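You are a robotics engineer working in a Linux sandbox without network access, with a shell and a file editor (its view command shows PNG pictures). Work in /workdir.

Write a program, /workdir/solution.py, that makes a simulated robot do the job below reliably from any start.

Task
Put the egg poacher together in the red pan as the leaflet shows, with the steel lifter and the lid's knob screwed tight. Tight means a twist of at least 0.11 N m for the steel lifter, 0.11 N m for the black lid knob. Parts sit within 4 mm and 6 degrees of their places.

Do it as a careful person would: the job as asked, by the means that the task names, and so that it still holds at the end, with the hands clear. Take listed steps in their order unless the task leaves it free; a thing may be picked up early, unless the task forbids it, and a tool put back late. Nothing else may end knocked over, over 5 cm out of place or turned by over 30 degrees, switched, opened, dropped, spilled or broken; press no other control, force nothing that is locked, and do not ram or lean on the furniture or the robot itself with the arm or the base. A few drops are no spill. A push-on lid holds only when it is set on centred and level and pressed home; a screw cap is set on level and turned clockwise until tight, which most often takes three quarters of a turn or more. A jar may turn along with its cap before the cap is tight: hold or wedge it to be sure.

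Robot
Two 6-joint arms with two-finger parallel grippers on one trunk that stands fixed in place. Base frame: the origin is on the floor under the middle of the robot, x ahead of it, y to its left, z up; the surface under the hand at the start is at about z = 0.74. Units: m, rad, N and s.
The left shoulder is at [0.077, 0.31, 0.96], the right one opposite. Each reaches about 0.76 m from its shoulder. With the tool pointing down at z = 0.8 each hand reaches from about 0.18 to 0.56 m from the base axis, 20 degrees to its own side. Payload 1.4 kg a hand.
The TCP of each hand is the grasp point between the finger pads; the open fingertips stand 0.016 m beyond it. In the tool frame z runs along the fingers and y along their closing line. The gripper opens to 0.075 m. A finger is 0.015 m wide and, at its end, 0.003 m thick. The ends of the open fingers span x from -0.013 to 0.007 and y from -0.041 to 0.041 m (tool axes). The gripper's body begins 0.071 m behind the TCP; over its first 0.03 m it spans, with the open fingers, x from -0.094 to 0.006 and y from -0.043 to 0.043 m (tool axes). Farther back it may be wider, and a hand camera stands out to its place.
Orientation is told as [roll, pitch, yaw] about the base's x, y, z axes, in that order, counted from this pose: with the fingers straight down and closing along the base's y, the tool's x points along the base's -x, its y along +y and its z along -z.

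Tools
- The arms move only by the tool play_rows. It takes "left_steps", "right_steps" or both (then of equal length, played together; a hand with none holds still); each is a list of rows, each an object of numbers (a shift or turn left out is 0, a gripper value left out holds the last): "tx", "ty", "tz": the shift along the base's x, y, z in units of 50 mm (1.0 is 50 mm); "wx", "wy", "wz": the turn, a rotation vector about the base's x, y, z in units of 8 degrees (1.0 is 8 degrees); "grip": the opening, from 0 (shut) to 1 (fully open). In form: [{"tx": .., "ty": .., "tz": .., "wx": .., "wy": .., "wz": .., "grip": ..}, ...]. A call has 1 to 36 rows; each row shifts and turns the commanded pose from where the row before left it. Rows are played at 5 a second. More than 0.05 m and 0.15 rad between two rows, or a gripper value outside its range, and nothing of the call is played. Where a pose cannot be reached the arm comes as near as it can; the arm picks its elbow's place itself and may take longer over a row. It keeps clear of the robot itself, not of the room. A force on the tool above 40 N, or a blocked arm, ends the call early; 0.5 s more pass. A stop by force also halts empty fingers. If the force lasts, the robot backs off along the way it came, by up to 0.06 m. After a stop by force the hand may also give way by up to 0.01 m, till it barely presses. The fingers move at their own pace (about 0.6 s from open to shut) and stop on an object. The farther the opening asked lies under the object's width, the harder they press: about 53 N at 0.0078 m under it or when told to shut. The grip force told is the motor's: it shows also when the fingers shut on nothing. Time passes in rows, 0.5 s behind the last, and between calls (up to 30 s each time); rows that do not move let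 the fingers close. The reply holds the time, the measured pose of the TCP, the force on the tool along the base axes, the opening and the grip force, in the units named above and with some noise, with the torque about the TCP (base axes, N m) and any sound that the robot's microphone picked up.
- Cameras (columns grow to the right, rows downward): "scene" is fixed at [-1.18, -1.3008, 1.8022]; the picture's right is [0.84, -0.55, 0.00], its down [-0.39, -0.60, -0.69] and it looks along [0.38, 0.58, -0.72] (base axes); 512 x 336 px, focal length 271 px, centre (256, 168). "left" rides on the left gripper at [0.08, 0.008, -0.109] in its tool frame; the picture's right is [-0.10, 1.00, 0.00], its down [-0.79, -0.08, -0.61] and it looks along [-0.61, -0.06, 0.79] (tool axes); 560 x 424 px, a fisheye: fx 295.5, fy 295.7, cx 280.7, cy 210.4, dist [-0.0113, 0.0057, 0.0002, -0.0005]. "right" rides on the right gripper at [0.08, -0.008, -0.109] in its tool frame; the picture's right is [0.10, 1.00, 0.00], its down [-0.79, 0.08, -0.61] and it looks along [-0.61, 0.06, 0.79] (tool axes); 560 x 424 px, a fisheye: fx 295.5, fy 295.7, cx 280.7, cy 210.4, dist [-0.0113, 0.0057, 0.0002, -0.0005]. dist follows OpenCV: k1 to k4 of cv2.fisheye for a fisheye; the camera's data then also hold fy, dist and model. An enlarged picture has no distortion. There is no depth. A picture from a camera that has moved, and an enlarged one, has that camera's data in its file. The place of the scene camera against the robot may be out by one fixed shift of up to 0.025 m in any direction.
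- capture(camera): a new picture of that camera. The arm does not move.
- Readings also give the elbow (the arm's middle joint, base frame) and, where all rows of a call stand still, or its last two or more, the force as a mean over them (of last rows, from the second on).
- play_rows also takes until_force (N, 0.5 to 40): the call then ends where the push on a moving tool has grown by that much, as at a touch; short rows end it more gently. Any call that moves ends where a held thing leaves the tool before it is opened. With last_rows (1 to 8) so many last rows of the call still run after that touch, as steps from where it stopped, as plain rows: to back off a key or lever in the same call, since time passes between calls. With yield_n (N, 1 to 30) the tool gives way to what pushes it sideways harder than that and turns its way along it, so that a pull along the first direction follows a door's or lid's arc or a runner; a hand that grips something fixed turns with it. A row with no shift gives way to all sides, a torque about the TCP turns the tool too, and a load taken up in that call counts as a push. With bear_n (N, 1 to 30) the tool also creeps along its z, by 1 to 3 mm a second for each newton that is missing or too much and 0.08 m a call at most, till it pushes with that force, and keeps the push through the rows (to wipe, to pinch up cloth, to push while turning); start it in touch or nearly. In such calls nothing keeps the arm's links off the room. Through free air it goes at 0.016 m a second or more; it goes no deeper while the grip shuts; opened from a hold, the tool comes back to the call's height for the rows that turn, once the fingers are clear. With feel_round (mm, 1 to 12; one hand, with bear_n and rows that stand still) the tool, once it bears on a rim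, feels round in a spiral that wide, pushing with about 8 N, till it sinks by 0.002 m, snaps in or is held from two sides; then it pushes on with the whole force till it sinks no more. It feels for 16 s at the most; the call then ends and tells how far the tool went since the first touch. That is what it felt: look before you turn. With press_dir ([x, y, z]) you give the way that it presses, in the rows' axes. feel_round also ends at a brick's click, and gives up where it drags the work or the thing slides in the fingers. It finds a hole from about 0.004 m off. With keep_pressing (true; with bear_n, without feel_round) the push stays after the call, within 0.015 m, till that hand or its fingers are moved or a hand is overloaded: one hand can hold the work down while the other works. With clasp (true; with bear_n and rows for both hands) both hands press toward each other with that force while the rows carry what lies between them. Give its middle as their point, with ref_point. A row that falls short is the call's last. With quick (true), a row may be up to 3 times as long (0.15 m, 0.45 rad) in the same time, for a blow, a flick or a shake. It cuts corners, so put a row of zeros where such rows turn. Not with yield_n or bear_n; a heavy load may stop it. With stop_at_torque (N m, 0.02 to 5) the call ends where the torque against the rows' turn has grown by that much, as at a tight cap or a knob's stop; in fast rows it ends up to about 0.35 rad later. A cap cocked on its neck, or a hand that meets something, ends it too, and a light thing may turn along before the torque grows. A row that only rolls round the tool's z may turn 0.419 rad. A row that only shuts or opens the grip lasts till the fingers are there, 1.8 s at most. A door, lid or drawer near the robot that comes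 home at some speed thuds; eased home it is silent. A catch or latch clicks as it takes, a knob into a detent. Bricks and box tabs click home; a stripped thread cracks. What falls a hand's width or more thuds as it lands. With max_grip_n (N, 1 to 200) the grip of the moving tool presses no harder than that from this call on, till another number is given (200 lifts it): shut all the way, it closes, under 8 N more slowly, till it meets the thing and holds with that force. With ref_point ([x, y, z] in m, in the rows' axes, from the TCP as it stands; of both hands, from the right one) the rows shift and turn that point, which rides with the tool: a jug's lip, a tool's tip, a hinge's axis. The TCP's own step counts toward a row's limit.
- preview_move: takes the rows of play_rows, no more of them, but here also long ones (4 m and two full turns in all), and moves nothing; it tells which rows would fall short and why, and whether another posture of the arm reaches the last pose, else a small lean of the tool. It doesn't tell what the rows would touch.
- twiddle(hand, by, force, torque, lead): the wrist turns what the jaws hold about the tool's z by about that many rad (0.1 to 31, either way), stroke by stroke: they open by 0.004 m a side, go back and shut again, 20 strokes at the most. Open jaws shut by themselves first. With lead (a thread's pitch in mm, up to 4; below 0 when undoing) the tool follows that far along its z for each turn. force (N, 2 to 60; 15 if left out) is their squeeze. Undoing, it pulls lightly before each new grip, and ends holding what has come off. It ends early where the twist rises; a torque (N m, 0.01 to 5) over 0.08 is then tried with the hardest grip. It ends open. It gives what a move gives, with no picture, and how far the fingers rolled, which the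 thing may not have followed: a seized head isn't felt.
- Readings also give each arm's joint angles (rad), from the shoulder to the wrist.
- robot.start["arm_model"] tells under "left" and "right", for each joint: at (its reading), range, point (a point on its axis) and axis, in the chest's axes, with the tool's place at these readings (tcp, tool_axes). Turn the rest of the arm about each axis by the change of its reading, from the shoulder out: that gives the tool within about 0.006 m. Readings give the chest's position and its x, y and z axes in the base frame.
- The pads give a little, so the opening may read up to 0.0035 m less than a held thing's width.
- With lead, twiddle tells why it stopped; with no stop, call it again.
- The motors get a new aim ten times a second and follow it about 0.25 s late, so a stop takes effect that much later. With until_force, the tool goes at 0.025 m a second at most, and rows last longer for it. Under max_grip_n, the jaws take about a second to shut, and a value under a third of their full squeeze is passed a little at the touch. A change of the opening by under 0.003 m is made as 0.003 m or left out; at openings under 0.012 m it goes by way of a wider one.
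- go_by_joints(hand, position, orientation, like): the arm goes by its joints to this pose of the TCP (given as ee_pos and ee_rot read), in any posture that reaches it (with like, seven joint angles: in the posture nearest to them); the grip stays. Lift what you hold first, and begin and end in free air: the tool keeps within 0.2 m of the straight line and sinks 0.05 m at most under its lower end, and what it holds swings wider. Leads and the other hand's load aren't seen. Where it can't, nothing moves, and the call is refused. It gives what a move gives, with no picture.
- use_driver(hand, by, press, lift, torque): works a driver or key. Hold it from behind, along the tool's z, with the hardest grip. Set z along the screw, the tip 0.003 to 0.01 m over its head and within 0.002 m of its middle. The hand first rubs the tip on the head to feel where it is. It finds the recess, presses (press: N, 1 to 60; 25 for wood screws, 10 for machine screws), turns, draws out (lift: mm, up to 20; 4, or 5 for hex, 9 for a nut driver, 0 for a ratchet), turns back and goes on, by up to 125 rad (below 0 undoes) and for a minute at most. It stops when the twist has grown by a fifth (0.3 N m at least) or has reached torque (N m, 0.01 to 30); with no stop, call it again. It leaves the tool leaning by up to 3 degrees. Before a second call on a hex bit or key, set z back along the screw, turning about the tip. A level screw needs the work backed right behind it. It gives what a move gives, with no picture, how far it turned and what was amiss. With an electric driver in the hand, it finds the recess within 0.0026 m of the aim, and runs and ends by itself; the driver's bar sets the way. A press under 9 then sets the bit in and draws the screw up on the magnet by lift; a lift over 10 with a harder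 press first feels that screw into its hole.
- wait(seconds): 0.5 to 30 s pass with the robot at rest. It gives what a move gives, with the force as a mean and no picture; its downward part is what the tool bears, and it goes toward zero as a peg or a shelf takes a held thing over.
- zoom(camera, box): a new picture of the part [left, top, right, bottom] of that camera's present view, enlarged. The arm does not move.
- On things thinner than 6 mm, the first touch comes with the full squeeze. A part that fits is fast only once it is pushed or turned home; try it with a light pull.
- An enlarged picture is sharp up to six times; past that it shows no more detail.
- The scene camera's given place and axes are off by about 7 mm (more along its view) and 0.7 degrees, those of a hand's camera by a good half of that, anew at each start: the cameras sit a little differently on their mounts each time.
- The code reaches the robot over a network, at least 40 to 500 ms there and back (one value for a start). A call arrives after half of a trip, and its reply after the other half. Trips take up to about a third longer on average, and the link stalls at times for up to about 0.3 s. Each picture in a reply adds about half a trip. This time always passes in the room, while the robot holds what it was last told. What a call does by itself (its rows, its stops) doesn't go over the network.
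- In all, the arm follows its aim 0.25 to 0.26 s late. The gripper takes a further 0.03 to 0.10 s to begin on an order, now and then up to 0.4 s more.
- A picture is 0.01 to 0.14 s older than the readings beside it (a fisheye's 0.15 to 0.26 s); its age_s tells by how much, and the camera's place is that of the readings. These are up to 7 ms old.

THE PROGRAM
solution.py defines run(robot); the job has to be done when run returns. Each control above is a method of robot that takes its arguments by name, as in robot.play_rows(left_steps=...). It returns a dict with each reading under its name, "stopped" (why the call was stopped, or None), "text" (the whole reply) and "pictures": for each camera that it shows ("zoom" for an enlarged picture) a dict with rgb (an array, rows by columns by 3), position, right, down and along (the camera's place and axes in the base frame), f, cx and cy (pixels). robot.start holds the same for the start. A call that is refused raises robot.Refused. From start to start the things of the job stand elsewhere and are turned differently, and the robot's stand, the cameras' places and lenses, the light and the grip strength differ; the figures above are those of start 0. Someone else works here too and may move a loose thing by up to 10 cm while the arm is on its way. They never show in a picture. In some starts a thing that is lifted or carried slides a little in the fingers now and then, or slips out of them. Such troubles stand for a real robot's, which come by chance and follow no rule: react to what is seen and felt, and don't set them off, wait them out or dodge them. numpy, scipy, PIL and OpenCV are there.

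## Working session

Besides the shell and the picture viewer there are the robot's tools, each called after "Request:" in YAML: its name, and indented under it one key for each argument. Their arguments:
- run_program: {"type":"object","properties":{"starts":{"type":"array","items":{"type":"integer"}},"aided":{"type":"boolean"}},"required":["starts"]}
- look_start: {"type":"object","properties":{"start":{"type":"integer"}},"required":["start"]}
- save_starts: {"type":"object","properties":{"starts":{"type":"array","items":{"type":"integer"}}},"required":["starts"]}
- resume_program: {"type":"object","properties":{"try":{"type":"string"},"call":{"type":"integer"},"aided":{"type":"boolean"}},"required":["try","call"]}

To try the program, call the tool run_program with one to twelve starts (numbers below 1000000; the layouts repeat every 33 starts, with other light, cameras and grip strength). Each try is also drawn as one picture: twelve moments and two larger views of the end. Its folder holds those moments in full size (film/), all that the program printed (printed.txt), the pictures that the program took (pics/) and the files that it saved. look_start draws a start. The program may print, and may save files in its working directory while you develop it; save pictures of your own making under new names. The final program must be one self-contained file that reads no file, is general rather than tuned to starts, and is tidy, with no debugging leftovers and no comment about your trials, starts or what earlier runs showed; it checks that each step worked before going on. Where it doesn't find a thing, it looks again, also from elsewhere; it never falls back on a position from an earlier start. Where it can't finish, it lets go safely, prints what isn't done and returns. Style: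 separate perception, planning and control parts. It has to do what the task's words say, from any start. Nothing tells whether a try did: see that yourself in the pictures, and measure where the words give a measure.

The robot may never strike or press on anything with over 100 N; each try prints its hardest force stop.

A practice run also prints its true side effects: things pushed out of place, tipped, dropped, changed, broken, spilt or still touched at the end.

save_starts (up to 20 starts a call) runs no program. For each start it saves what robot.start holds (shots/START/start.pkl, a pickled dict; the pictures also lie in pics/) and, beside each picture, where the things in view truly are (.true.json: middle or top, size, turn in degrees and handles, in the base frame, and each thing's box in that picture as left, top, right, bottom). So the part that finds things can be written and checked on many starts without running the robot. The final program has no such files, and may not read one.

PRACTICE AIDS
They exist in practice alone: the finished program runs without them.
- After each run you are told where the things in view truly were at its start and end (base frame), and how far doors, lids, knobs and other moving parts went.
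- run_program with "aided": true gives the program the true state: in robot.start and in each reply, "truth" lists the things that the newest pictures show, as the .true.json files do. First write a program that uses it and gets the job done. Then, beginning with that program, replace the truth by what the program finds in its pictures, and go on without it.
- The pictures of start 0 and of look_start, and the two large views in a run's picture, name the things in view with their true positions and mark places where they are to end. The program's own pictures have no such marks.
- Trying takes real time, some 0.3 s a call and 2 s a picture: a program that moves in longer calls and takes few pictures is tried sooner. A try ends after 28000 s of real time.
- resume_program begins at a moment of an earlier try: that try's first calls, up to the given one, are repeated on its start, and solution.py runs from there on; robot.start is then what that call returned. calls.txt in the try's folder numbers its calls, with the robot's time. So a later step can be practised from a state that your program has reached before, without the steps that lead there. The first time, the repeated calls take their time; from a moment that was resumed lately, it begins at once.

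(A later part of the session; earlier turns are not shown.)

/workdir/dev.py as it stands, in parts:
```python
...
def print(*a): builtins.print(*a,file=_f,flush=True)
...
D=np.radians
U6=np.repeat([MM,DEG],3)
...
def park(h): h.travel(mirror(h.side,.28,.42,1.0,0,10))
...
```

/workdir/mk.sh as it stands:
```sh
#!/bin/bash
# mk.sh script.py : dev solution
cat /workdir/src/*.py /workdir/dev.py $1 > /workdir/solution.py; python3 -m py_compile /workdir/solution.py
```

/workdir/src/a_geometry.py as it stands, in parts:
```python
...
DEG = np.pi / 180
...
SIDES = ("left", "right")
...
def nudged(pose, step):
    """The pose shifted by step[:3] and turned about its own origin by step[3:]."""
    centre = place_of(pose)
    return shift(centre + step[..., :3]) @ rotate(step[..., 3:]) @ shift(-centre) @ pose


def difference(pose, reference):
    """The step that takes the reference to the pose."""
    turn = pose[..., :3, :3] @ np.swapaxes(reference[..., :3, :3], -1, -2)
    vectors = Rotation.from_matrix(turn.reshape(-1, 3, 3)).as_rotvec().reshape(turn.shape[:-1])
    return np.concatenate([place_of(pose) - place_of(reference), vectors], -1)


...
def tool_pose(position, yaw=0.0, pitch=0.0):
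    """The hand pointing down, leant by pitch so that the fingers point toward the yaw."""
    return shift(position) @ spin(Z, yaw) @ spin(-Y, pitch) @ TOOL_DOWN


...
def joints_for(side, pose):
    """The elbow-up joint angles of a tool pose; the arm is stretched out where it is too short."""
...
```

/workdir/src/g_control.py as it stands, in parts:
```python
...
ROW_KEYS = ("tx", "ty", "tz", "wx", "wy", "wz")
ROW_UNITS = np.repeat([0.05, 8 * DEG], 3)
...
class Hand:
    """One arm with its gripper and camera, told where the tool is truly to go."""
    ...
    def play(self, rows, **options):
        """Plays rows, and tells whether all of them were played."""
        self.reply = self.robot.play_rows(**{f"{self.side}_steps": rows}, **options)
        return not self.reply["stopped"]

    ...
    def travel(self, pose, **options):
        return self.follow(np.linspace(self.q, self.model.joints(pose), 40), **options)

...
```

```bash
cd /workdir; head -120 runs/008_start0/log.txt | cut -c1-190
```

```text
fit 0.6740740847073812
skip pan -80 10 -0.036073582623607825 0.9258874498680564
pan t 81.0 [0.4764, 0.2087, 0.9281] [-0.1   0.97  0.26  0.09 -0.02  0.3 ] F [-0.68, -0.1, -0.1] M [ 0.01  0.02 -0.02] 0.0751 0.0 None
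pan t 84.4 [0.3688, 0.1475, 0.9168] [ 1.26 -0.19 -0.23  0.1   0.28 -0.34] F [0.54, -0.16, -0.19] M [ 0.   -0.01 -0.02] 0.0751 0.0 None
pan t 87.0 [0.4564, 0.1035, 0.9397] [-0.13 -0.08  0.74 -0.02 -0.11  0.08] F [-0.76, 0.47, -0.37] M [ 0.02 -0.04  0.  ] 0.0751 0.0 None
     [ 0.29  0.32 -0.55  0.   -0.06  0.19] [ 0.04 -0.02  0.17 -0.21 -0.08 -0.14]
     [-0.22 -0.68 -0.56  0.06 -0.08 -0.19] [-0.12 -0.02  0.16 -0.2  -0.06  0.09]
     [ 0.1   0.32 -0.65  0.1   0.02  0.16] [ 0.01  0.05  0.05 -0.05 -0.13 -0.11]
     [ 0.37  0.    1.74 -0.05 -0.04  0.12] [ 0.03  0.01 -0.4   0.33 -0.01 -0.09]
     [-0.51 -0.17 -0.56 -0.04 -0.03 -0.4 ] [-0.03 -0.13  0.33 -0.25  0.15  0.34]
     [-0.32 -0.17 -0.27 -0.14  0.01  0.14] [ 0.01 -0.11  0.23 -0.19  0.08 -0.17]
skip pan 0 -5 -0.2604483221889966 0.9214297794313441
pan t 96.7 [0.3866, 0.0238, 0.9284] [ 0.77 -0.82  0.5  -0.21 -0.15  0.06] F [-0.02, 0.22, 0.0] M [-0.05  0.   -0.03] 0.0751 0.0 None
skip pan 80 10 -0.03484587400812189 0.9258874498680564
plate t 101.5 [0.4906, 0.4344, 0.8834] [ 0.02 -0.49  1.56 -0.03  0.02  0.07] F [-0.35, 0.03, -0.16] M [-0.01 -0.01 -0.01] 0.0751 0.0 None
     [ 0.82 -0.02 -0.32  0.08 -0.17  0.12] [-0.04  0.    0.07 -0.3  -0.04 -0.16]
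     [-0.26  0.11 -0.84 -0.   -0.03  0.09] [ 0.03 -0.07  0.3  -0.28  0.01 -0.06]
     [-0.65 -0.08 -0.84  0.04  0.12  0.06] [-0.01 -0.03  0.24 -0.12 -0.08 -0.08]
     [ 0.74  0.09  1.77  0.03 -0.07 -0.31] [-0.02  0.06 -0.5   0.41  0.    0.29]
     [ 0.34 -0.3   0.07  0.07  0.08 -0.04] [-0.08  0.12 -0.22  0.15 -0.09 -0.04]
plate t 109.5 [0.4217, 0.499, 0.881] [ 0.23 -1.6  -2.06 -0.03  0.43 -0.01] F [0.48, 0.04, -0.11] M [ 0.03 -0.03  0.03] 0.0751 0.0 None
plate t 113.0 [0.3963, 0.4146, 0.8739] [ 0.86  0.18 -1.39  0.03  0.42 -0.08] F [0.43, 0.39, 0.14] M [ 0.02  0.01 -0.01] 0.0751 0.1 None
plate t 115.8 [0.4756, 0.4404, 0.8827] [-0.44 -1.53  0.7   0.   -0.33  0.06] F [-1.01, 0.02, -0.05] M [0.   0.   0.01] 0.0751 0.1 None
     [-0.19  1.36  0.79  0.25 -0.24  0.05] [ 0.11 -0.26  0.27 -0.33 -0.13  0.12]
     [ 1.32 -0.66 -0.21 -0.19  0.2  -0.11] [-0.09  0.46 -0.71  0.49  0.12 -0.02]
     [-0.75  0.36 -2.71 -0.06  0.31  0.  ] [ 0.06  0.3   0.12 -0.11 -0.02  0.07]
     [ 0.   -0.03  1.49  0.01 -0.03 -0.07] [-0.   -0.11 -0.17  0.25  0.03  0.07]
     [ 0.1  -0.05 -0.31  0.07 -0.19 -0.13] [-0.01 -0.14  0.32 -0.39  0.04  0.12]
skip plate 0 -5 -0.20978366690603684 0.8587279333656912
plate t 124.5 [0.4689, 0.3616, 0.8822] [ 0.26 -0.58 -0.89 -0.19  0.13  0.08] F [-0.32, 0.26, -0.09] M [-0.01  0.01  0.02] 0.0751 0.0 None
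plate t 127.5 [0.484, 0.455, 0.8834] [ 0.78 -1.38  1.64  0.27 -0.23 -0.11] F [-0.36, -0.21, -0.35] M [-0.01  0.03  0.05] 0.0751 0.2 None
     [-0.01 -0.07  1.02  0.1  -0.26  0.  ] [-0.01 -0.36  0.38 -0.31  0.01 -0.01]
     [-0.76 -0.26 -1.49  0.01  0.29 -0.02] [-0.04  0.13  0.1   0.03 -0.11 -0.01]
     [ 1.01  0.4   0.31 -0.09 -0.18  0.02] [ 0.06  0.13 -0.29  0.02  0.15  0.03]
     [-0.57 -0.84  0.72 -0.    0.34 -0.13] [-0.12  0.13 -0.39  0.58 -0.12  0.01]
     [-0.47  0.52 -2.49  0.06 -0.04  0.09] [ 0.07 -0.07  0.68 -0.67 -0.04 -0.02]
     [ 1.02 -0.38  1.42 -0.08  0.1   0.12] [-0.08  0.33 -0.89  0.72  0.03 -0.2 ]
lifter t 140.1 [0.4373, 0.2842, 0.8524] [-0.06  0.63 -1.6   0.12  0.27  0.45] F [0.88, 0.06, 0.08] M [-0.05  0.    0.01] 0.0751 0.1 None
     [ 0.02 -0.18 -1.2  -0.07  0.12 -0.22] [ 0.    0.2  -0.02 -0.03  0.09  0.22]
     [-0.59  0.63  1.32  0.09 -0.07 -0.12] [ 0.04 -0.29  0.13  0.13 -0.09  0.17]
     [ 1.47 -1.01  0.01 -0.3  -0.16  0.17] [-0.    0.15 -0.24 -0.12  0.28 -0.18]
     [-1.46  0.35 -0.39  0.38  0.21 -0.04] [-0.13 -0.06  0.21  0.08 -0.36 -0.07]
     [ 0.9   0.5   0.03  0.11 -0.18  0.02] [ 0.03  0.03 -0.04 -0.16 -0.13  0.02]
     [-1.76 -0.65 -0.83 -0.08  0.45 -0.11] [-0.07  0.1   0.04  0.32  0.12  0.04]
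lifter t 148.9 [0.403, 0.3561, 0.8653] [ 0.41 -0.72 -1.44  0.13  0.39  0.05] F [0.38, 0.46, -0.18] M [ 0.01  0.03 -0.01] 0.0751 0.1 None
lifter t 152.4 [0.3649, 0.3042, 0.8601] [ 0.06 -0.67 -1.07 -0.06  0.34  0.06] F [0.25, 0.46, -0.07] M [ 0.    0.02 -0.01] 0.0751 0.0 None
lifter t 155.0 [0.4385, 0.3051, 0.8574] [-0.99 -1.    0.85 -0.15 -0.13  0.08] F [-0.6, -0.4, -0.09] M [ 0.02  0.02 -0.02] 0.0751 0.1 None
     [ 0.56 -0.63 -0.94  0.05  0.28 -0.36] [-0.11  0.41 -0.39  0.26  0.03  0.25]
     [ 0.52 -0.23 -0.64  0.01 -0.18  0.03] [-0.04  0.03  0.15 -0.37 -0.03 -0.06]
     [-0.36 -0.21 -0.26 -0.27  0.1  -0.07] [0.1  0.03 0.   0.06 0.31 0.07]
     [ 1.1  -0.04  1.58  0.24 -0.5  -0.12] [-0.11 -0.32  0.14 -0.35 -0.21  0.09]
     [ 0.21 -0.02  1.16  0.01 -0.23  0.2 ] [-0.02 -0.25  0.09 -0.09 -0.08 -0.2 ]
     [-0.45  0.19 -0.25 -0.06  0.22  0.18] [ 0.05  0.1  -0.12  0.23  0.01 -0.14]
lifter t 163.4 [0.4791, 0.3062, 0.8462] [ 0.32 -0.55  1.26 -0.09 -0.36  0.11] F [-1.97, 0.01, -0.15] M [ 0.02  0.01 -0.01] 0.0751 0.0 None
     [ 0.05 -0.45  0.27  0.14 -0.23 -0.31] [-0.14 -0.31  0.45 -0.38 -0.15  0.16]
     [-0.22  0.56 -0.3  -0.18  0.37  0.35] [ 0.17  0.45 -0.66  0.6   0.19 -0.16]
     [-1.31  0.28 -3.38  0.    0.33 -0.07] [ 0.03  0.18  0.53 -0.37 -0.02  0.1 ]
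     [ 1.91  0.02  3.39  0.03 -0.52  0.05] [-0.   -0.23 -0.47  0.18 -0.02 -0.05]
     [ 0.05 -0.15 -0.45  0.02 -0.07 -0.07] [-0.03 -0.06  0.19 -0.2  -0.02  0.04]
lifter t 172.2 [0.4036, 0.2535, 0.8652] [-0.56 -0.74 -1.59 -0.2   0.44 -0.22] F [0.99, -0.34, 0.03] M [0.01 0.05 0.  ] 0.0751 0.1 None
lifter t 175.1 [0.4365, 0.3273, 0.8541] [-0.12 -1.25  0.09  0.09 -0.39 -0.14] F [-0.65, 0.05, 0.05] M [-0.01  0.    0.02] 0.0751 0.0 None
     [-0.08 -0.95 -0.22  0.08  0.   -0.02] [-0.18 -0.02  0.08 -0.04 -0.09 -0.15]
     [-0.45  1.16  0.37  0.1   0.12 -0.  ] [ 0.13 -0.01 -0.08  0.18 -0.11  0.14]
     [-0.08 -1.15 -0.33 -0.14  0.04  0.03] [-0.11  0.04  0.03  0.01  0.13 -0.15]
     [ 1.04  1.93  0.49  0.23 -0.18  0.12] [ 0.18  0.02 -0.17 -0.08 -0.2   0.07]
     [-1.07 -1.02  0.06 -0.06  0.25  0.07] [-0.12 -0.02  0.02  0.29  0.02 -0.19]
     [-0.87  0.07  0.05 -0.3   0.17  0.05] [0.15 0.   0.   0.19 0.28 0.09]
cup t 187.3 [0.3319, 0.254, 0.8636] [-0.11 -0.33 -1.35 -0.01  0.12  0.24] F [0.56, -0.62, -0.27] M [ 0.    0.01 -0.03] 0.0751 0.0 None
     [-0.18  0.56 -0.36  0.02  0.36  0.08] [ 0.14  0.3  -0.24  0.32  0.05  0.05]
     [ 0.16 -0.34  0.98  0.09 -0.2   0.19] [-0.14 -0.21 -0.   -0.02 -0.15 -0.33]
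     [-0.13  0.07 -0.44 -0.2  -0.17 -0.11] [ 0.1  -0.17  0.29 -0.3   0.17  0.21]
cup t 193.2 [0.305, 0.3302, 0.8766] [ 0.12 -0.48 -1.13  0.16  0.21  0.08] F [0.63, 0.48, -0.01] M [ 0.    0.01 -0.02] 0.0751 0.0 None
cup t 196.0 [0.2584, 0.2887, 0.8715] [-3.67  5.89 -0.67  4.51  5.61 -7.6 ] F [ 0.6  0.1 -0.5] M [ 0.02  0.   -0.03] 0.0751 0.0 None
cup t 197.3 [0.2623, 0.2887, 0.8757] [-74.15  12.26   8.19  -0.   -21.77  -8.27] F [-0.3  0.7  0.3] M [ 0.01  0.   -0.01] 0.0751 0.1 None
     [-74.15  12.26   8.19  -0.   -21.77  -8.27] [  3.39 -44.08  30.5   -8.13   4.83  10.59]
     [-74.15  12.26   8.19  -0.   -21.77  -8.27] [  3.39 -44.08  30.5   -8.13   4.83  10.59]
     [-74.14  12.26   8.19  -0.02 -21.77  -8.39] [  3.46 -44.07  30.49  -8.13   4.95  10.73]
     [-74.14  12.26   8.19  -0.02 -21.77  -8.39] [  3.46 -44.07  30.49  -8.13   4.95  10.73]
     [-74.14  12.26   8.19  -0.02 -21.77  -8.39] [  3.46 -44.07  30.49  -8.13   4.95  10.73]
     [-74.05  12.26   8.29  -0.02 -21.77  -8.39] [  3.46 -44.04  30.46  -8.13   4.95  10.73]
cup t 204.2 [0.2989, 0.3134, 0.8708] [-76.78  40.28  14.87 -12.26 -29.34  -5.51] F [-0.4, -0.47, -0.4] M [-0.03  0.    0.02] 0.0751 0.0 None
     [-77.06  35.45  13.52 -10.14 -28.05  -6.14] [ 13.18 -41.67  44.66 -29.6   13.32  17.28]
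     [-77.62  29.63  11.58  -8.13 -26.59  -7.08] [  9.9  -40.94  44.22 -29.23  10.17  15.49]
     [-78.26  24.49  10.11  -6.2  -25.3   -7.56] [  6.96 -40.17  43.71 -28.75   7.25  13.5 ]
     [-80.06  18.57   8.26  -4.05 -23.71  -8.67] [  3.61 -39.16  43.09 -27.94   4.13  11.75]
     [-80.39  13.4    6.99  -2.07 -22.71  -9.03] [  0.76 -38.17  42.49 -27.48   1.35   9.62]
     [-80.36  11.7    4.42   0.01 -21.5   -9.16] [ -1.19 -36.62  41.75 -27.04  -1.21   8.09]
cup t 212.9 [0.2386, 0.2629, 0.887] [-57.53  34.51   9.21  20.24   3.44 -29.17] F [-0.2 -0.2 -0.5] M [ 0.   -0.02  0.  ] 0.0751 0.0 None
cup t 215.8 [0.2762, 0.3333, 0.8743] [-59.68  34.32   9.31  12.91  -7.93 -32.07] F [-0.67, -0.14, -0.44] M [-0.01 -0.02 -0.01] 0.0751 0.1 None
     [-56.84  23.     8.46  10.67  -7.2  -31.76] [ -0.55 -22.83  19.62 -11.94  -4.63  33.3 ]
     [-53.67  20.62   8.5    8.97  -6.26 -29.67] [ -0.2  -20.59  17.7  -10.48  -3.74  31.14]
     [-51.51  16.17   8.61   6.98  -5.19 -27.55] [ -0.16 -18.47  15.8   -8.63  -2.62  28.62]
     [-49.23  12.51   8.12   5.06  -3.84 -25.56] [  0.01 -16.08  13.8   -6.83  -1.52  26.43]
     [-46.76   8.44   7.73   3.36  -2.55 -23.61] [ -0.04 -13.83  11.89  -5.1   -0.56  24.16]
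     [-44.54   6.69   6.08   2.46  -0.89 -21.92] [ -0.1  -11.38  10.07  -3.59  -0.34  22.29]
lid t 228.9 [0.4846, -0.2554, 0.9133] [-1.61 -0.56  1.91  0.02 -0.12  0.11] F [-1.52, -0.14, -0.2] M [ 0.01  0.01 -0.01] 0.0751 0.1 None
     [ 0.03 -0.07  0.25  0.05  0.3   0.16] [-0.04  0.33 -0.59  0.53 -0.08 -0.19]
     [ 0.63 -0.01 -0.67 -0.11  0.   -0.31] [ 0.03  0.18 -0.15  0.04  0.12  0.35]
     [-0.7  -0.65 -0.98  0.18  0.11  0.08] [-0.15 -0.07  0.35 -0.22 -0.19 -0.23]
     [-0.96  0.62 -0.76 -0.03  0.15  0.07] [ 0.1  -0.05  0.25 -0.04  0.02  0.03]
     [ 0.8  -0.48  1.61 -0.04 -0.14  0.05] [-0.05  0.01 -0.39  0.21  0.04 -0.11]
     [ 0.43  0.8  -0.99  0.04 -0.06 -0.01] [ 0.09  0.08  0.1  -0.22 -0.04  0.1 ]
lid t 237.8 [0.424, -0.1703, 0.9029] [-0.7  -0.6  -2.05 -0.25  0.8  -0.21] F [0.86, 0.38, 0.23] M [0. 0. 0.] 0.0751 0.1 None
lid t 241.6 [0.3722, -0.2633, 0.8949] [-1.26  0.58 -0.78 -0.05  0.44 -0.38] F [0.67, 0.29, 0.16] M [-0.03 -0.01 -0.03] 0.0751 0.0 None
lid t 244.4 [0.4645, -0.2535, 0.911] [-0.59 -0.17  1.08 -0.07 -0.27 -0.  ] F [-0.97, -0.25, -0.53] M [-0.01  0.01  0.  ] 0.0751 0.1 None
     [-0.48  0.43 -0.31  0.18 -0.17 -0.02] [ 0.   -0.24  0.44 -0.4  -0.15  0.07]
     [-0.   -0.27 -0.47 -0.1   0.02  0.51] [-0.02  0.04  0.05 -0.06 -0.09 -0.53]
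     [ 0.34 -0.28  2.03 -0.08  0.01 -0.32] [ 0.   -0.01 -0.46  0.48  0.18  0.28]
     [ 0.42  0.31  1.01 -0.04 -0.09  0.13] [ 0.06 -0.02 -0.19  0.12  0.02 -0.09]
     [-0.25  0.62  0.23  0.13  0.04 -0.3 ] [ 0.05 -0.02 -0.03  0.07 -0.01  0.38]
     [-0.38  0.04 -0.57  0.15  0.06  0.15] [-0.06 -0.02  0.15 -0.1  -0.22 -0.15]
skip lid 0 -5 -0.21033092086284466 0.8895788563985176
lid t 254.3 [0.4445, -0.3439, 0.9056] [-0.3  -0.1   0.64 -0.11 -0.2  -0.1 ] F [-0.55, 0.57, -0.24] M [-0.01  0.   -0.01] 0.0751 0.1 None
lid t 257.3 [0.4854, -0.2477, 0.9124] [ 0.2  -0.74  1.1   0.08 -0.39  0.07] F [-1.79, -0.29, -0.08] M [0.   0.   0.01] 0.0751 0.2 None
     [ 0.24 -0.24 -0.43  0.08 -0.01  0.09] [-0.07  0.04  0.02 -0.06 -0.08 -0.15]
     [-0.43  0.15  1.02 -0.04  0.21  0.19] [ 0.03  0.12 -0.43  0.56  0.   -0.16]
     [-0.38 -0.71 -1.35  0.06 -0.13 -0.34] [-0.11 -0.24  0.7  -0.63 -0.03  0.24]
     [-0.33  0.53  1.5  -0.28 -0.02 -0.02] [ 0.19 -0.06 -0.22  0.28  0.29  0.2 ]
     [ 0.36  0.45 -0.42  0.25  0.11  0.22] [-0.05  0.19 -0.23  0.16 -0.27 -0.27]
     [-0.44  0.46 -1.62 -0.06 -0.02 -0.25] [ 0.09 -0.08  0.5  -0.49  0.07  0.35]
```

```bash
cd /workdir; cat > e/e2.py <<'EOF'
def run(robot):
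    H={s:Hand(robot,s) for s in SIDES}
    h=H['left']
    M=tool_pose((0.48,0.2,0.9),D(-10),D(22))
    h.travel(M,rest=2)
    q0=joints_for('left',h.aim); A0=h.aim.copy()
    def st(tag,step,rows=1):
        h.aim=nudged(h.aim,np.array(step)*U6)
        h.play([dict(zip(ROW_KEYS,(np.array(step)*U6/ROW_UNITS/rows).tolist()))]*rows+[{}])
        print(tag,'cmd',(difference(h.aim,A0)/U6)[:3],'err',difference(h.read_pose,h.aim)/U6,'qc',(joints_for('left',h.aim)-q0)/DEG,'q',(h.q-q0)/DEG)
    for k in range(3): st('zero',[0]*6)
    for ax in range(3):
        for sg in (1,-1):
            for k in range(8): st('ax%d'%ax,np.eye(6)[ax]*sg*0.3)
    for k in range(4):
        st('up',[0,0,15,0,0,0],3); st('dn',[0,0,-15,0,0,0],6)
    for k in range(3): st('zero',[0]*6)
    h.travel(tool_pose((0.3,0.3,0.87),0,D(30)))
    r=robot.preview_move(left_steps=[{'tx':-0.2}]*20); print(r['text'],r.keys())
    r=robot.play_rows(left_steps=[{'tx':-0.2}]*20); print(r['text'],r.keys())
EOF
./mk.sh e/e2.py
```

```text
(no output)
```

Request:
run_program:
  starts: [0]
  aided: true

```text
start 0: the program ran to its end; ended at 74 s after 66 calls; force stops 0; side effects: none; picture: runs/009_start0/film.png
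truly, at the start (base frame, m): red poacher pan middle [0.484, 0.09, 0.774], turned -90.0 degrees; cup plate middle [0.485, 0.445, 0.767], turned -88.0 degrees; poaching cup middle [0.33, 0.277, 0.773], turned 139.0 degrees; poaching cup middle [0.282, 0.173, 0.763], turned 163.0 degrees; poaching cup middle [0.267, -0.24, 0.767], turned 77.0 degrees; poaching cup middle [0.26, -0.07, 0.763], turned 46.0 degrees; glass lid middle [0.485, -0.251, 0.773], turned -90.0 degrees; steel lifter middle [0.433, 0.306, 0.762], turned 102.0 degrees; black lid knob middle [0.514, -0.095, 0.767], turned 46.0 degrees; cream draining board middle [0.439, -0.205, 0.745], turned -90.0 degrees; grey draining board middle [0.44, 0.395, 0.749], turned -88.0 degrees
truly, at the end (base frame, m): red poacher pan middle [0.484, 0.09, 0.774], turned -90.0 degrees; cup plate middle [0.485, 0.445, 0.767], turned -88.0 degrees; poaching cup middle [0.33, 0.277, 0.773], turned 139.0 degrees; poaching cup middle [0.282, 0.173, 0.763], turned 163.0 degrees; poaching cup middle [0.267, -0.24, 0.767], turned 77.0 degrees; poaching cup middle [0.26, -0.07, 0.763], turned 46.0 degrees; glass lid middle [0.485, -0.251, 0.773], turned -90.0 degrees; steel lifter middle [0.433, 0.306, 0.762], turned 102.0 degrees; black lid knob middle [0.514, -0.095, 0.767], turned 46.0 degrees; grey draining board middle [0.44, 0.395, 0.749], turned -88.0 degrees; cream draining board middle [0.439, -0.205, 0.745], turned -90.0 degrees
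```

```bash
cd /workdir; cat runs/009_start0/log.txt | cut -c1-600
```

```text
zero cmd [0. 0. 0.] err [ 0.95  0.66  1.66 -0.2  -0.38 -0.04] qc [0. 0. 0. 0. 0. 0.] q [ 0.17 -0.27  0.1  -0.25  0.18  0.15]
zero cmd [0. 0. 0.] err [ 0.95  0.56  1.66 -0.2  -0.38 -0.04] qc [0. 0. 0. 0. 0. 0.] q [ 0.15 -0.27  0.1  -0.25  0.17  0.14]
zero cmd [0. 0. 0.] err [ 0.95  0.56  1.66 -0.2  -0.38 -0.04] qc [0. 0. 0. 0. 0. 0.] q [ 0.15 -0.27  0.1  -0.25  0.17  0.14]
ax0 cmd [0.3 0.  0. ] err [ 0.65  0.56  1.66 -0.2  -0.38 -0.04] qc [ 0.01  0.06 -0.09  0.03  0.    0.01] q [ 0.15 -0.27  0.1  -0.25  0.17  0.14]
ax0 cmd [0.6 0.  0. ] err [ 0.35  0.56  1.66 -0.2  -0.38 -0.04] qc [ 0.02  0.13 -0.19  0.06  0.01  0.02] q [ 0.15 -0.27  0.1  -0.25  0.17  0.14]
ax0 cmd [0.9 0.  0. ] err [ 0.45  0.56  0.76 -0.13 -0.28 -0.02] qc [ 0.03  0.19 -0.28  0.09  0.01  0.03] q [ 0.14 -0.04 -0.06 -0.2   0.12  0.13]
ax0 cmd [1.2 0.  0. ] err [ 0.25  0.56  0.86 -0.13 -0.28 -0.02] qc [ 0.04  0.25 -0.37  0.12  0.01  0.04] q [ 0.15 -0.02 -0.11 -0.17  0.12  0.13]
ax0 cmd [1.5 0.  0. ] err [ 0.25  0.46  0.96 -0.13 -0.28 -0.02] qc [ 0.05  0.32 -0.47  0.15  0.02  0.05] q [ 0.14  0.04 -0.22 -0.12  0.12  0.13]
ax0 cmd [1.8 0.  0. ] err [-0.05  0.46  0.96 -0.13 -0.28 -0.02] qc [ 0.06  0.38 -0.56  0.18  0.02  0.05] q [ 0.14  0.04 -0.22 -0.12  0.12  0.13]
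ax0 cmd [2.1 0.  0. ] err [-0.35  0.46  0.96 -0.13 -0.28 -0.02] qc [ 0.07  0.44 -0.66  0.21  0.03  0.06] q [ 0.14  0.04 -0.22 -0.12  0.12  0.13]
ax0 cmd [2.4 0.  0. ] err [-0.25  0.16  1.06 -0.15 -0.39 -0.02] qc [ 0.08  0.51 -0.75  0.24  0.03  0.07] q [ 0.11  0.04 -0.22 -0.24  0.1   0.1 ]
ax0 cmd [2.1 0.  0. ] err [ 0.05  0.16  1.06 -0.15 -0.39 -0.02] qc [ 0.07  0.44 -0.66  0.21  0.03  0.06] q [ 0.11  0.04 -0.22 -0.24  0.1   0.1 ]
ax0 cmd [1.8 0.  0. ] err [ 0.35  0.16  1.06 -0.15 -0.39 -0.02] qc [ 0.06  0.38 -0.56  0.18  0.02  0.05] q [ 0.11  0.04 -0.22 -0.24  0.1   0.1 ]
ax0 cmd [1.5 0.  0. ] err [ 0.65  0.16  1.06 -0.15 -0.39 -0.02] qc [ 0.05  0.32 -0.47  0.15  0.02  0.05] q [ 0.11  0.04 -0.22 -0.24  0.1   0.1 ]
ax0 cmd [1.2 0.  0. ] err [ 0.95  0.06  1.06 -0.15 -0.39 -0.02] qc [ 0.04  0.25 -0.37  0.12  0.01  0.04] q [ 0.1   0.04 -0.22 -0.23  0.09  0.09]
ax0 cmd [0.9 0.  0. ] err [ 1.05  0.26  0.76 -0.13 -0.28 -0.02] qc [ 0.03  0.19 -0.28  0.09  0.01  0.03] q [ 0.12  0.1  -0.27 -0.14  0.11  0.11]
ax0 cmd [0.6 0.  0. ] err [ 0.95  0.46  0.36 -0.11 -0.16 -0.02] qc [ 0.02  0.13 -0.19  0.06  0.01  0.02] q [ 0.14  0.13 -0.23 -0.08  0.12  0.12]
ax0 cmd [0.3 0.  0. ] err [ 1.15  0.46  0.36 -0.11 -0.16 -0.02] qc [ 0.01  0.06 -0.09  0.03  0.    0.01] q [ 0.14  0.11 -0.2  -0.09  0.12  0.12]
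ax0 cmd [0. 0. 0.] err [ 1.45  0.46  0.36 -0.11 -0.16 -0.02] qc [0. 0. 0. 0. 0. 0.] q [ 0.14  0.11 -0.2  -0.09  0.12  0.12]
ax1 cmd [0.  0.3 0. ] err [ 1.45  0.16  0.26 -0.11 -0.16 -0.02] qc [ 0.04 -0.02  0.02 -0.01  0.02  0.04] q [ 0.14  0.11 -0.19 -0.11  0.12  0.12]
ax1 cmd [0.  0.6 0. ] err [ 1.45 -0.14  0.26 -0.11 -0.16 -0.02] qc [ 0.08 -0.03  0.05 -0.02  0.03  0.08] q [ 0.14  0.11 -0.19 -0.11  0.12  0.12]
ax1 cmd [0.  0.9 0. ] err [ 0.95 -0.04 -0.54 -0.1  -0.11  0.1 ] qc [ 0.12 -0.05  0.07 -0.02  0.05  0.11] q [ 0.17  0.08  0.04 -0.24  0.09  0.04]
ax1 cmd [0.  1.2 0. ] err [ 0.25 -0.14 -1.34 -0.08  0.01  0.1 ] qc [ 0.16 -0.06  0.09 -0.03  0.06  0.15] q [ 0.18  0.06  0.23 -0.3   0.1   0.05]
ax1 cmd [0.  1.5 0. ] err [ 0.25 -0.44 -1.34 -0.08  0.01  0.1 ] qc [ 0.2  -0.08  0.11 -0.04  0.08  0.19] q [ 0.18  0.06  0.23 -0.3   0.1   0.05]
ax1 cmd [0.  1.8 0. ] err [ 0.35 -0.34 -1.44 -0.08  0.01  0.1 ] qc [ 0.24 -0.09  0.14 -0.05  0.09  0.23] q [ 0.24  0.06  0.24 -0.32  0.12  0.1 ]
ax1 cmd [0.  2.1 0. ] err [ 0.35 -0.64 -1.34 -0.08  0.01  0.1 ] qc [ 0.29 -0.11  0.16 -0.06  0.11  0.26] q [ 0.24  0.06  0.23 -0.3   0.12  0.1 ]
ax1 cmd [0.  2.4 0. ] err [ 0.35 -0.84 -1.34 -0.08  0.01  0.1 ] qc [ 0.33 -0.12  0.18 -0.06  0.12  0.3 ] q [ 0.25  0.05  0.24 -0.3   0.13  0.11]
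ax1 cmd [0.  2.1 0. ] err [ 0.35 -0.54 -1.34 -0.08  0.01  0.1 ] qc [ 0.29 -0.11  0.16 -0.06  0.11  0.26] q [ 0.25  0.05  0.24 -0.3   0.13  0.11]
ax1 cmd [0.  1.8 0. ] err [ 0.25 -0.54 -1.34 -0.08  0.01  0.1 ] qc [ 0.24 -0.09  0.14 -0.05  0.09  0.23] q [ 0.2   0.05  0.24 -0.31  0.11  0.07]
ax1 cmd [0.  1.5 0. ] err [ 0.25 -0.24 -1.34 -0.08  0.01  0.1 ] qc [ 0.2  -0.08  0.11 -0.04  0.08  0.19] q [ 0.2   0.05  0.24 -0.31  0.11  0.07]
ax1 cmd [0.  1.2 0. ] err [ 0.15 -0.04 -1.34 -0.08  0.01  0.1 ] qc [ 0.16 -0.06  0.09 -0.03  0.06  0.15] q [ 0.19  0.03  0.27 -0.31  0.11  0.06]
ax1 cmd [0.  0.9 0. ] err [ 0.15  0.26 -1.34 -0.08  0.01  0.1 ] qc [ 0.12 -0.05  0.07 -0.02  0.05  0.11] q [ 0.19  0.03  0.27 -0.31  0.11  0.06]
ax1 cmd [0.  0.6 0. ] err [ 0.15  0.26 -1.44 -0.08  0.01  0.1 ] qc [ 0.08 -0.03  0.05 -0.02  0.03  0.08] q [ 0.15  0.05  0.26 -0.33  0.09  0.02]
ax1 cmd [0.  0.3 0. ] err [ 0.15  0.56 -1.34 -0.08  0.01  0.1 ] qc [ 0.04 -0.02  0.02 -0.01  0.02  0.04] q [ 0.15  0.05  0.25 -0.31  0.09  0.02]
ax1 cmd [0. 0. 0.] err [-0.05  0.26 -1.24 -0.08  0.01  0.1 ] qc [0. 0. 0. 0. 0. 0.] q [ 0.06  0.03  0.25 -0.29  0.06 -0.06]
ax2 cmd [0.  0.  0.3] err [-0.05  0.26 -1.54 -0.08  0.01  0.1 ] qc [ 0.   -0.02 -0.05  0.06  0.    0.  ] q [ 0.06  0.03  0.25 -0.29  0.06 -0.06]
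ax2 cmd [0.  0.  0.6] err [-0.05  0.16 -1.84 -0.08  0.01  0.1 ] qc [ 0.   -0.03 -0.1   0.13  0.    0.  ] q [ 0.05  0.04  0.24 -0.29  0.05 -0.07]
ax2 cmd [0.  0.  0.9] err [-0.05  0.46 -2.04 -0.06  0.12  0.1 ] qc [ 0.   -0.05 -0.14  0.19  0.    0.  ] q [ 0.09  0.11  0.08 -0.09  0.07 -0.04]
ax2 cmd [0.  0.  1.2] err [-0.05  0.46 -2.34 -0.08  0.01  0.1 ] qc [ 0.   -0.06 -0.19  0.25  0.    0.  ] q [ 0.09  0.01  0.25 -0.27  0.07 -0.04]
ax2 cmd [0.  0.  1.5] err [ 0.05  0.36 -2.44 -0.08  0.01  0.1 ] qc [ 0.   -0.08 -0.24  0.31  0.    0.  ] q [ 0.08  0.03  0.18 -0.22  0.06 -0.05]
ax2 cmd [0.  0.  1.8] err [ 0.15  0.36 -2.74 -0.08  0.01  0.1 ] qc [ 0.   -0.09 -0.29  0.38  0.    0.  ] q [ 0.08  0.05  0.14 -0.21  0.06 -0.04]
ax2 cmd [0.  0.  2.1] err [-0.55  0.66 -2.94 -0.04  0.23  0.1 ] qc [ 0.   -0.1  -0.33  0.44  0.    0.  ] q [ 0.1   0.08  0.03  0.1   0.09 -0.03]
ax2 cmd [0.  0.  2.4] err [-0.55  0.66 -3.24 -0.04  0.23  0.1 ] qc [ 0.   -0.12 -0.38  0.5   0.    0.  ] q [ 0.1   0.08  0.03  0.1   0.09 -0.03]
ax2 cmd [0.  0.  2.1] err [-0.45  0.66 -2.94 -0.04  0.23  0.1 ] qc [ 0.   -0.1  -0.33  0.44  0.    0.  ] q [ 0.11  0.1   0.    0.11  0.09 -0.02]
ax2 cmd [0.  0.  1.8] err [-0.55  0.46 -2.64 -0.04  0.23  0.1 ] qc [ 0.   -0.09 -0.29  0.38  0.    0.  ] q [ 0.08  0.09  0.02  0.11  0.08 -0.05]
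ax2 cmd [0.  0.  1.5] err [-0.45  0.46 -2.34 -0.04  0.23  0.1 ] qc [ 0.   -0.08 -0.24  0.31  0.    0.  ] q [ 0.08  0.11 -0.01  0.12  0.08 -0.05]
ax2 cmd [0.  0.  1.2] err [-0.45  0.46 -1.94 -0.04  0.23  0.1 ] qc [ 0.   -0.06 -0.19  0.25  0.    0.  ] q [ 0.08  0.11 -0.03  0.14  0.08 -0.05]
ax2 cmd [0.  0.  0.9] err [-0.45  0.46 -1.64 -0.06  0.12  0.1 ] qc [ 0.   -0.05 -0.14  0.19  0.    0.  ] q [ 0.08  0.01  0.14 -0.04  0.07 -0.05]
ax2 cmd [0.  0.  0.6] err [-0.25  0.36 -1.34 -0.06  0.12  0.1 ] qc [ 0.   -0.03 -0.1   0.13  0.    0.  ] q [ 0.07  0.06  0.07 -0.02  0.07 -0.06]
ax2 cmd [0.  0.  0.3] err [-0.25  0.36 -1.04 -0.06  0.12  0.1 ] qc [ 0.   -0.02 -0.05  0.06  0.    0.  ] q [ 0.07  0.06  0.07 -0.02  0.07 -0.06]
ax2 cmd [0. 0. 0.] err [-0.25  0.36 -0.74 -0.06  0.12  0.1 ] qc [0. 0. 0. 0. 0. 0.] q [ 0.07  0.06  0.07 -0.02  0.07 -0.06]
up cmd [ 0.  0. 15.] err [-0.55  0.26 -4.94 -0.03  0.29 -0.02] qc [ 0.   -0.67 -2.49  3.16  0.    0.  ] q [ 0.06 -0.36 -1.86  2.5   0.12  0.03]
dn cmd [0. 0. 0.] err [ 0.15 -0.14  1.16 -0.13 -0.28  0.1 ] qc [0. 0. 0. 0. 0. 0.] q [ 0.   -0.28  0.2  -0.22  0.02 -0.11]
up cmd [ 0.  0. 15.] err [-0.55  0.16 -4.24 -0.03  0.29 -0.02] qc [ 0.   -0.67 -2.49  3.16  0.    0.  ] q [ 0.04 -0.39 -1.99  2.65  0.11  0.02]
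dn cmd [0. 0. 0.] err [ 0.25  0.26  1.56 -0.14 -0.33  0.1 ] qc [0. 0. 0. 0. 0. 0.] q [ 0.06 -0.34  0.22 -0.23  0.04 -0.05]
up cmd [ 0.  0. 15.] err [ 0.05  0.16 -3.54 -0.03  0.29  0.1 ] qc [ 0.   -0.67 -2.49  3.16  0.    0.  ] q [ 0.06 -0.29 -2.3   2.86  0.07 -0.07]
dn cmd [0. 0. 0.] err [ 0.35  0.16  2.06 -0.13 -0.28  0.1 ] qc [0. 0. 0. 0. 0. 0.] q [ 0.05 -0.29  0.01 -0.02  0.04 -0.06]
up cmd [ 0.  0. 15.] err [-0.85  0.46 -4.14 -0.03  0.29  0.1 ] qc [ 0.   -0.67 -2.49  3.16  0.    0.  ] q [ 0.07 -0.47 -1.89  2.63  0.08 -0.06]
dn cmd [0. 0. 0.] err [ 0.75  0.16  1.56 -0.13 -0.28  0.1 ] qc [0. 0. 0. 0. 0. 0.] q [ 0.06 -0.18 -0.03 -0.08  0.04 -0.05]
zero cmd [0. 0. 0.] err [ 0.55 -0.34  1.76 -0.13 -0.28  0.1 ] qc [0. 0. 0. 0. 0. 0.] q [-0.01 -0.21 -0.04 -0.05  0.01 -0.12]
zero cmd [0. 0. 0.] err [ 0.55 -0.34  1.76 -0.13 -0.28  0.1 ] qc [0. 0. 0. 0. 0. 0.] q [-0.01 -0.21 -0.04 -0.05  0.01 -0.12]
zero cmd [0. 0. 0.] err [ 0.55 -0.34  1.66 -0.13 -0.28  0.1 ] qc [0. 0. 0. 0. 0. 0.] q [-0.01 -0.21 -0.02 -0.07  0.01 -0.12]
left hand would fall short: row 4, 5, 6, 7, 8, 9, 10, 11, 12, 13, 14, 15, 16, 17, 18, 19, 20 (row 4: the arm would meet the robot's body; short by 0.009 m and 0.0 rad; no clear posture reaches the last pose from here) dict_keys(['stopped', 'text', 'left hand would fall short', 'truth', 'pictures'])
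time: 74.2
left_ee_pos: [0.2728, 0.3002, 0.871]
left_ee_rot: [0.0, -0.537, 0.0]
left_ft_force: [-0.1, 0.3, 0.0]
left_moment: [0.0, -0.01, -0.03]
left_grip_width: 0.0751
left_grip_force: 0.1
left_joint angles: [-0.002, -0.504, 0.0, 2.684, 0.424, 1.569, 0.0]
left_elbow: [-0.0481, 0.3, 1.191]
left hand out of reach, approached as far as the arm can: row 4 (row 4: the arm would meet the robot's body; short by 0.009 m and 0.0 rad)
right_ee_pos: [0.3025, -0.1411, 0.979]
right_ee_rot: [0.006, 0.0, 0.001]
right_ft_force: [0.7, -0.2, 0.9]
right_moment: [-0.01, 0.0, 0.01]
right_grip_width: 0.0751
right_grip_force: 0.1
right_joint angles: [0.504, 0.208, 0.0, 1.597, 1.333, 1.566, 0.503]
right_elbow: [0.125, -0.2639, 1.218]
left joints allow a turn about the tool's z of: [2.269, -2.269]
chest position: [-0.0, 0.0001, 0.9601]
chest axes: [[1.0, 0.0, 0.0], [0.0, 1.0, 0.0], [0.0, 0.0, 1.0]] dict_keys(['stopped', 'text', 'time', 'left_ee_pos', 'left_ee_rot', 'left_ft_force', 'left_moment', 'left_grip_width', 'left_grip_force', 'left_joint angles', 'left_elbow', 'left hand out of reach, approached as far as the arm can', 'right_ee_pos', 'right_ee_rot', 'right_ft_force', 'right_moment', 'right_grip_width', 'right_grip_force', 'right_joint angles', 'right_elbow', "left joints allow a turn about the tool's z of", 'chest position', 'chest axes', 'truth', 'pictures'])
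```

```bash
cd /workdir; cat > e/e3.py <<'EOF'
import re
def run(robot):
    H={s:Hand(robot,s) for s in SIDES}
    h=H['left']; park(H['right'])
    h.travel(tool_pose((0.38,0.2,0.9),0,D(15)))
    out=[]
    for z in (0.77,0.84,0.92):
      for y in (-0.1,0.05,0.2,0.3,0.45):
        for yaw,pitch in ((0,0),(0,20),(0,40),(0,55),(-45,40),(45,40),(-90,20),(0,-30)):
            M=tool_pose((0.40,y,z),D(yaw),D(pitch))
            rows=[dict(zip(ROW_KEYS,(difference(M,h.aim)/ROW_UNITS).tolist()))]+[{'tx':-0.2}]*28
            r=robot.preview_move(left_steps=rows)
            m=re.findall(r'row (\d+): ([^;)]*)',r['text'])
            print(z,y,yaw,pitch,r['text'][:400])
            out.append((M,r['text']))
    pickle.dump(out,open('log.pkl','wb'))
EOF
./mk.sh e/e3.py
```

```text
(no output)
```

Request:
run_program:
  starts: [0]
  aided: true

```text
start 0: the program ran to its end; ended at 15 s after 122 calls; force stops 0; side effects: none; picture: runs/010_start0/film.png
truly, at the start (base frame, m): red poacher pan middle [0.484, 0.09, 0.774], turned -90.0 degrees; cup plate middle [0.485, 0.445, 0.767], turned -88.0 degrees; poaching cup middle [0.33, 0.277, 0.773], turned 139.0 degrees; poaching cup middle [0.282, 0.173, 0.763], turned 163.0 degrees; poaching cup middle [0.267, -0.24, 0.767], turned 77.0 degrees; poaching cup middle [0.26, -0.07, 0.763], turned 46.0 degrees; glass lid middle [0.485, -0.251, 0.773], turned -90.0 degrees; steel lifter middle [0.433, 0.306, 0.762], turned 102.0 degrees; black lid knob middle [0.514, -0.095, 0.767], turned 46.0 degrees; cream draining board middle [0.439, -0.205, 0.745], turned -90.0 degrees; grey draining board middle [0.44, 0.395, 0.749], turned -88.0 degrees
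truly, at the end (base frame, m): red poacher pan middle [0.484, 0.09, 0.774], turned -90.0 degrees; cup plate middle [0.485, 0.445, 0.767], turned -88.0 degrees; poaching cup middle [0.33, 0.277, 0.773], turned 139.0 degrees; poaching cup middle [0.282, 0.173, 0.763], turned 163.0 degrees; poaching cup middle [0.267, -0.24, 0.767], turned 77.0 degrees; poaching cup middle [0.26, -0.07, 0.763], turned 46.0 degrees; glass lid middle [0.485, -0.251, 0.773], turned -90.0 degrees; steel lifter middle [0.433, 0.306, 0.762], turned 102.0 degrees; black lid knob middle [0.514, -0.095, 0.767], turned 46.0 degrees; grey draining board middle [0.44, 0.395, 0.749], turned -88.0 degrees; cream draining board middle [0.439, -0.205, 0.745], turned -90.0 degrees; leaflet middle [0.739, 0.111, 0.873], turned -95.0 degrees; napkin middle [0.627, -0.47, 0.763], its own corners [[0.633, -0.485, 0.741], [0.69, -0.551, 0.745], [0.702, -0.479, 0.771], [0.507, -0.383, 0.743]], 23% lying open
```

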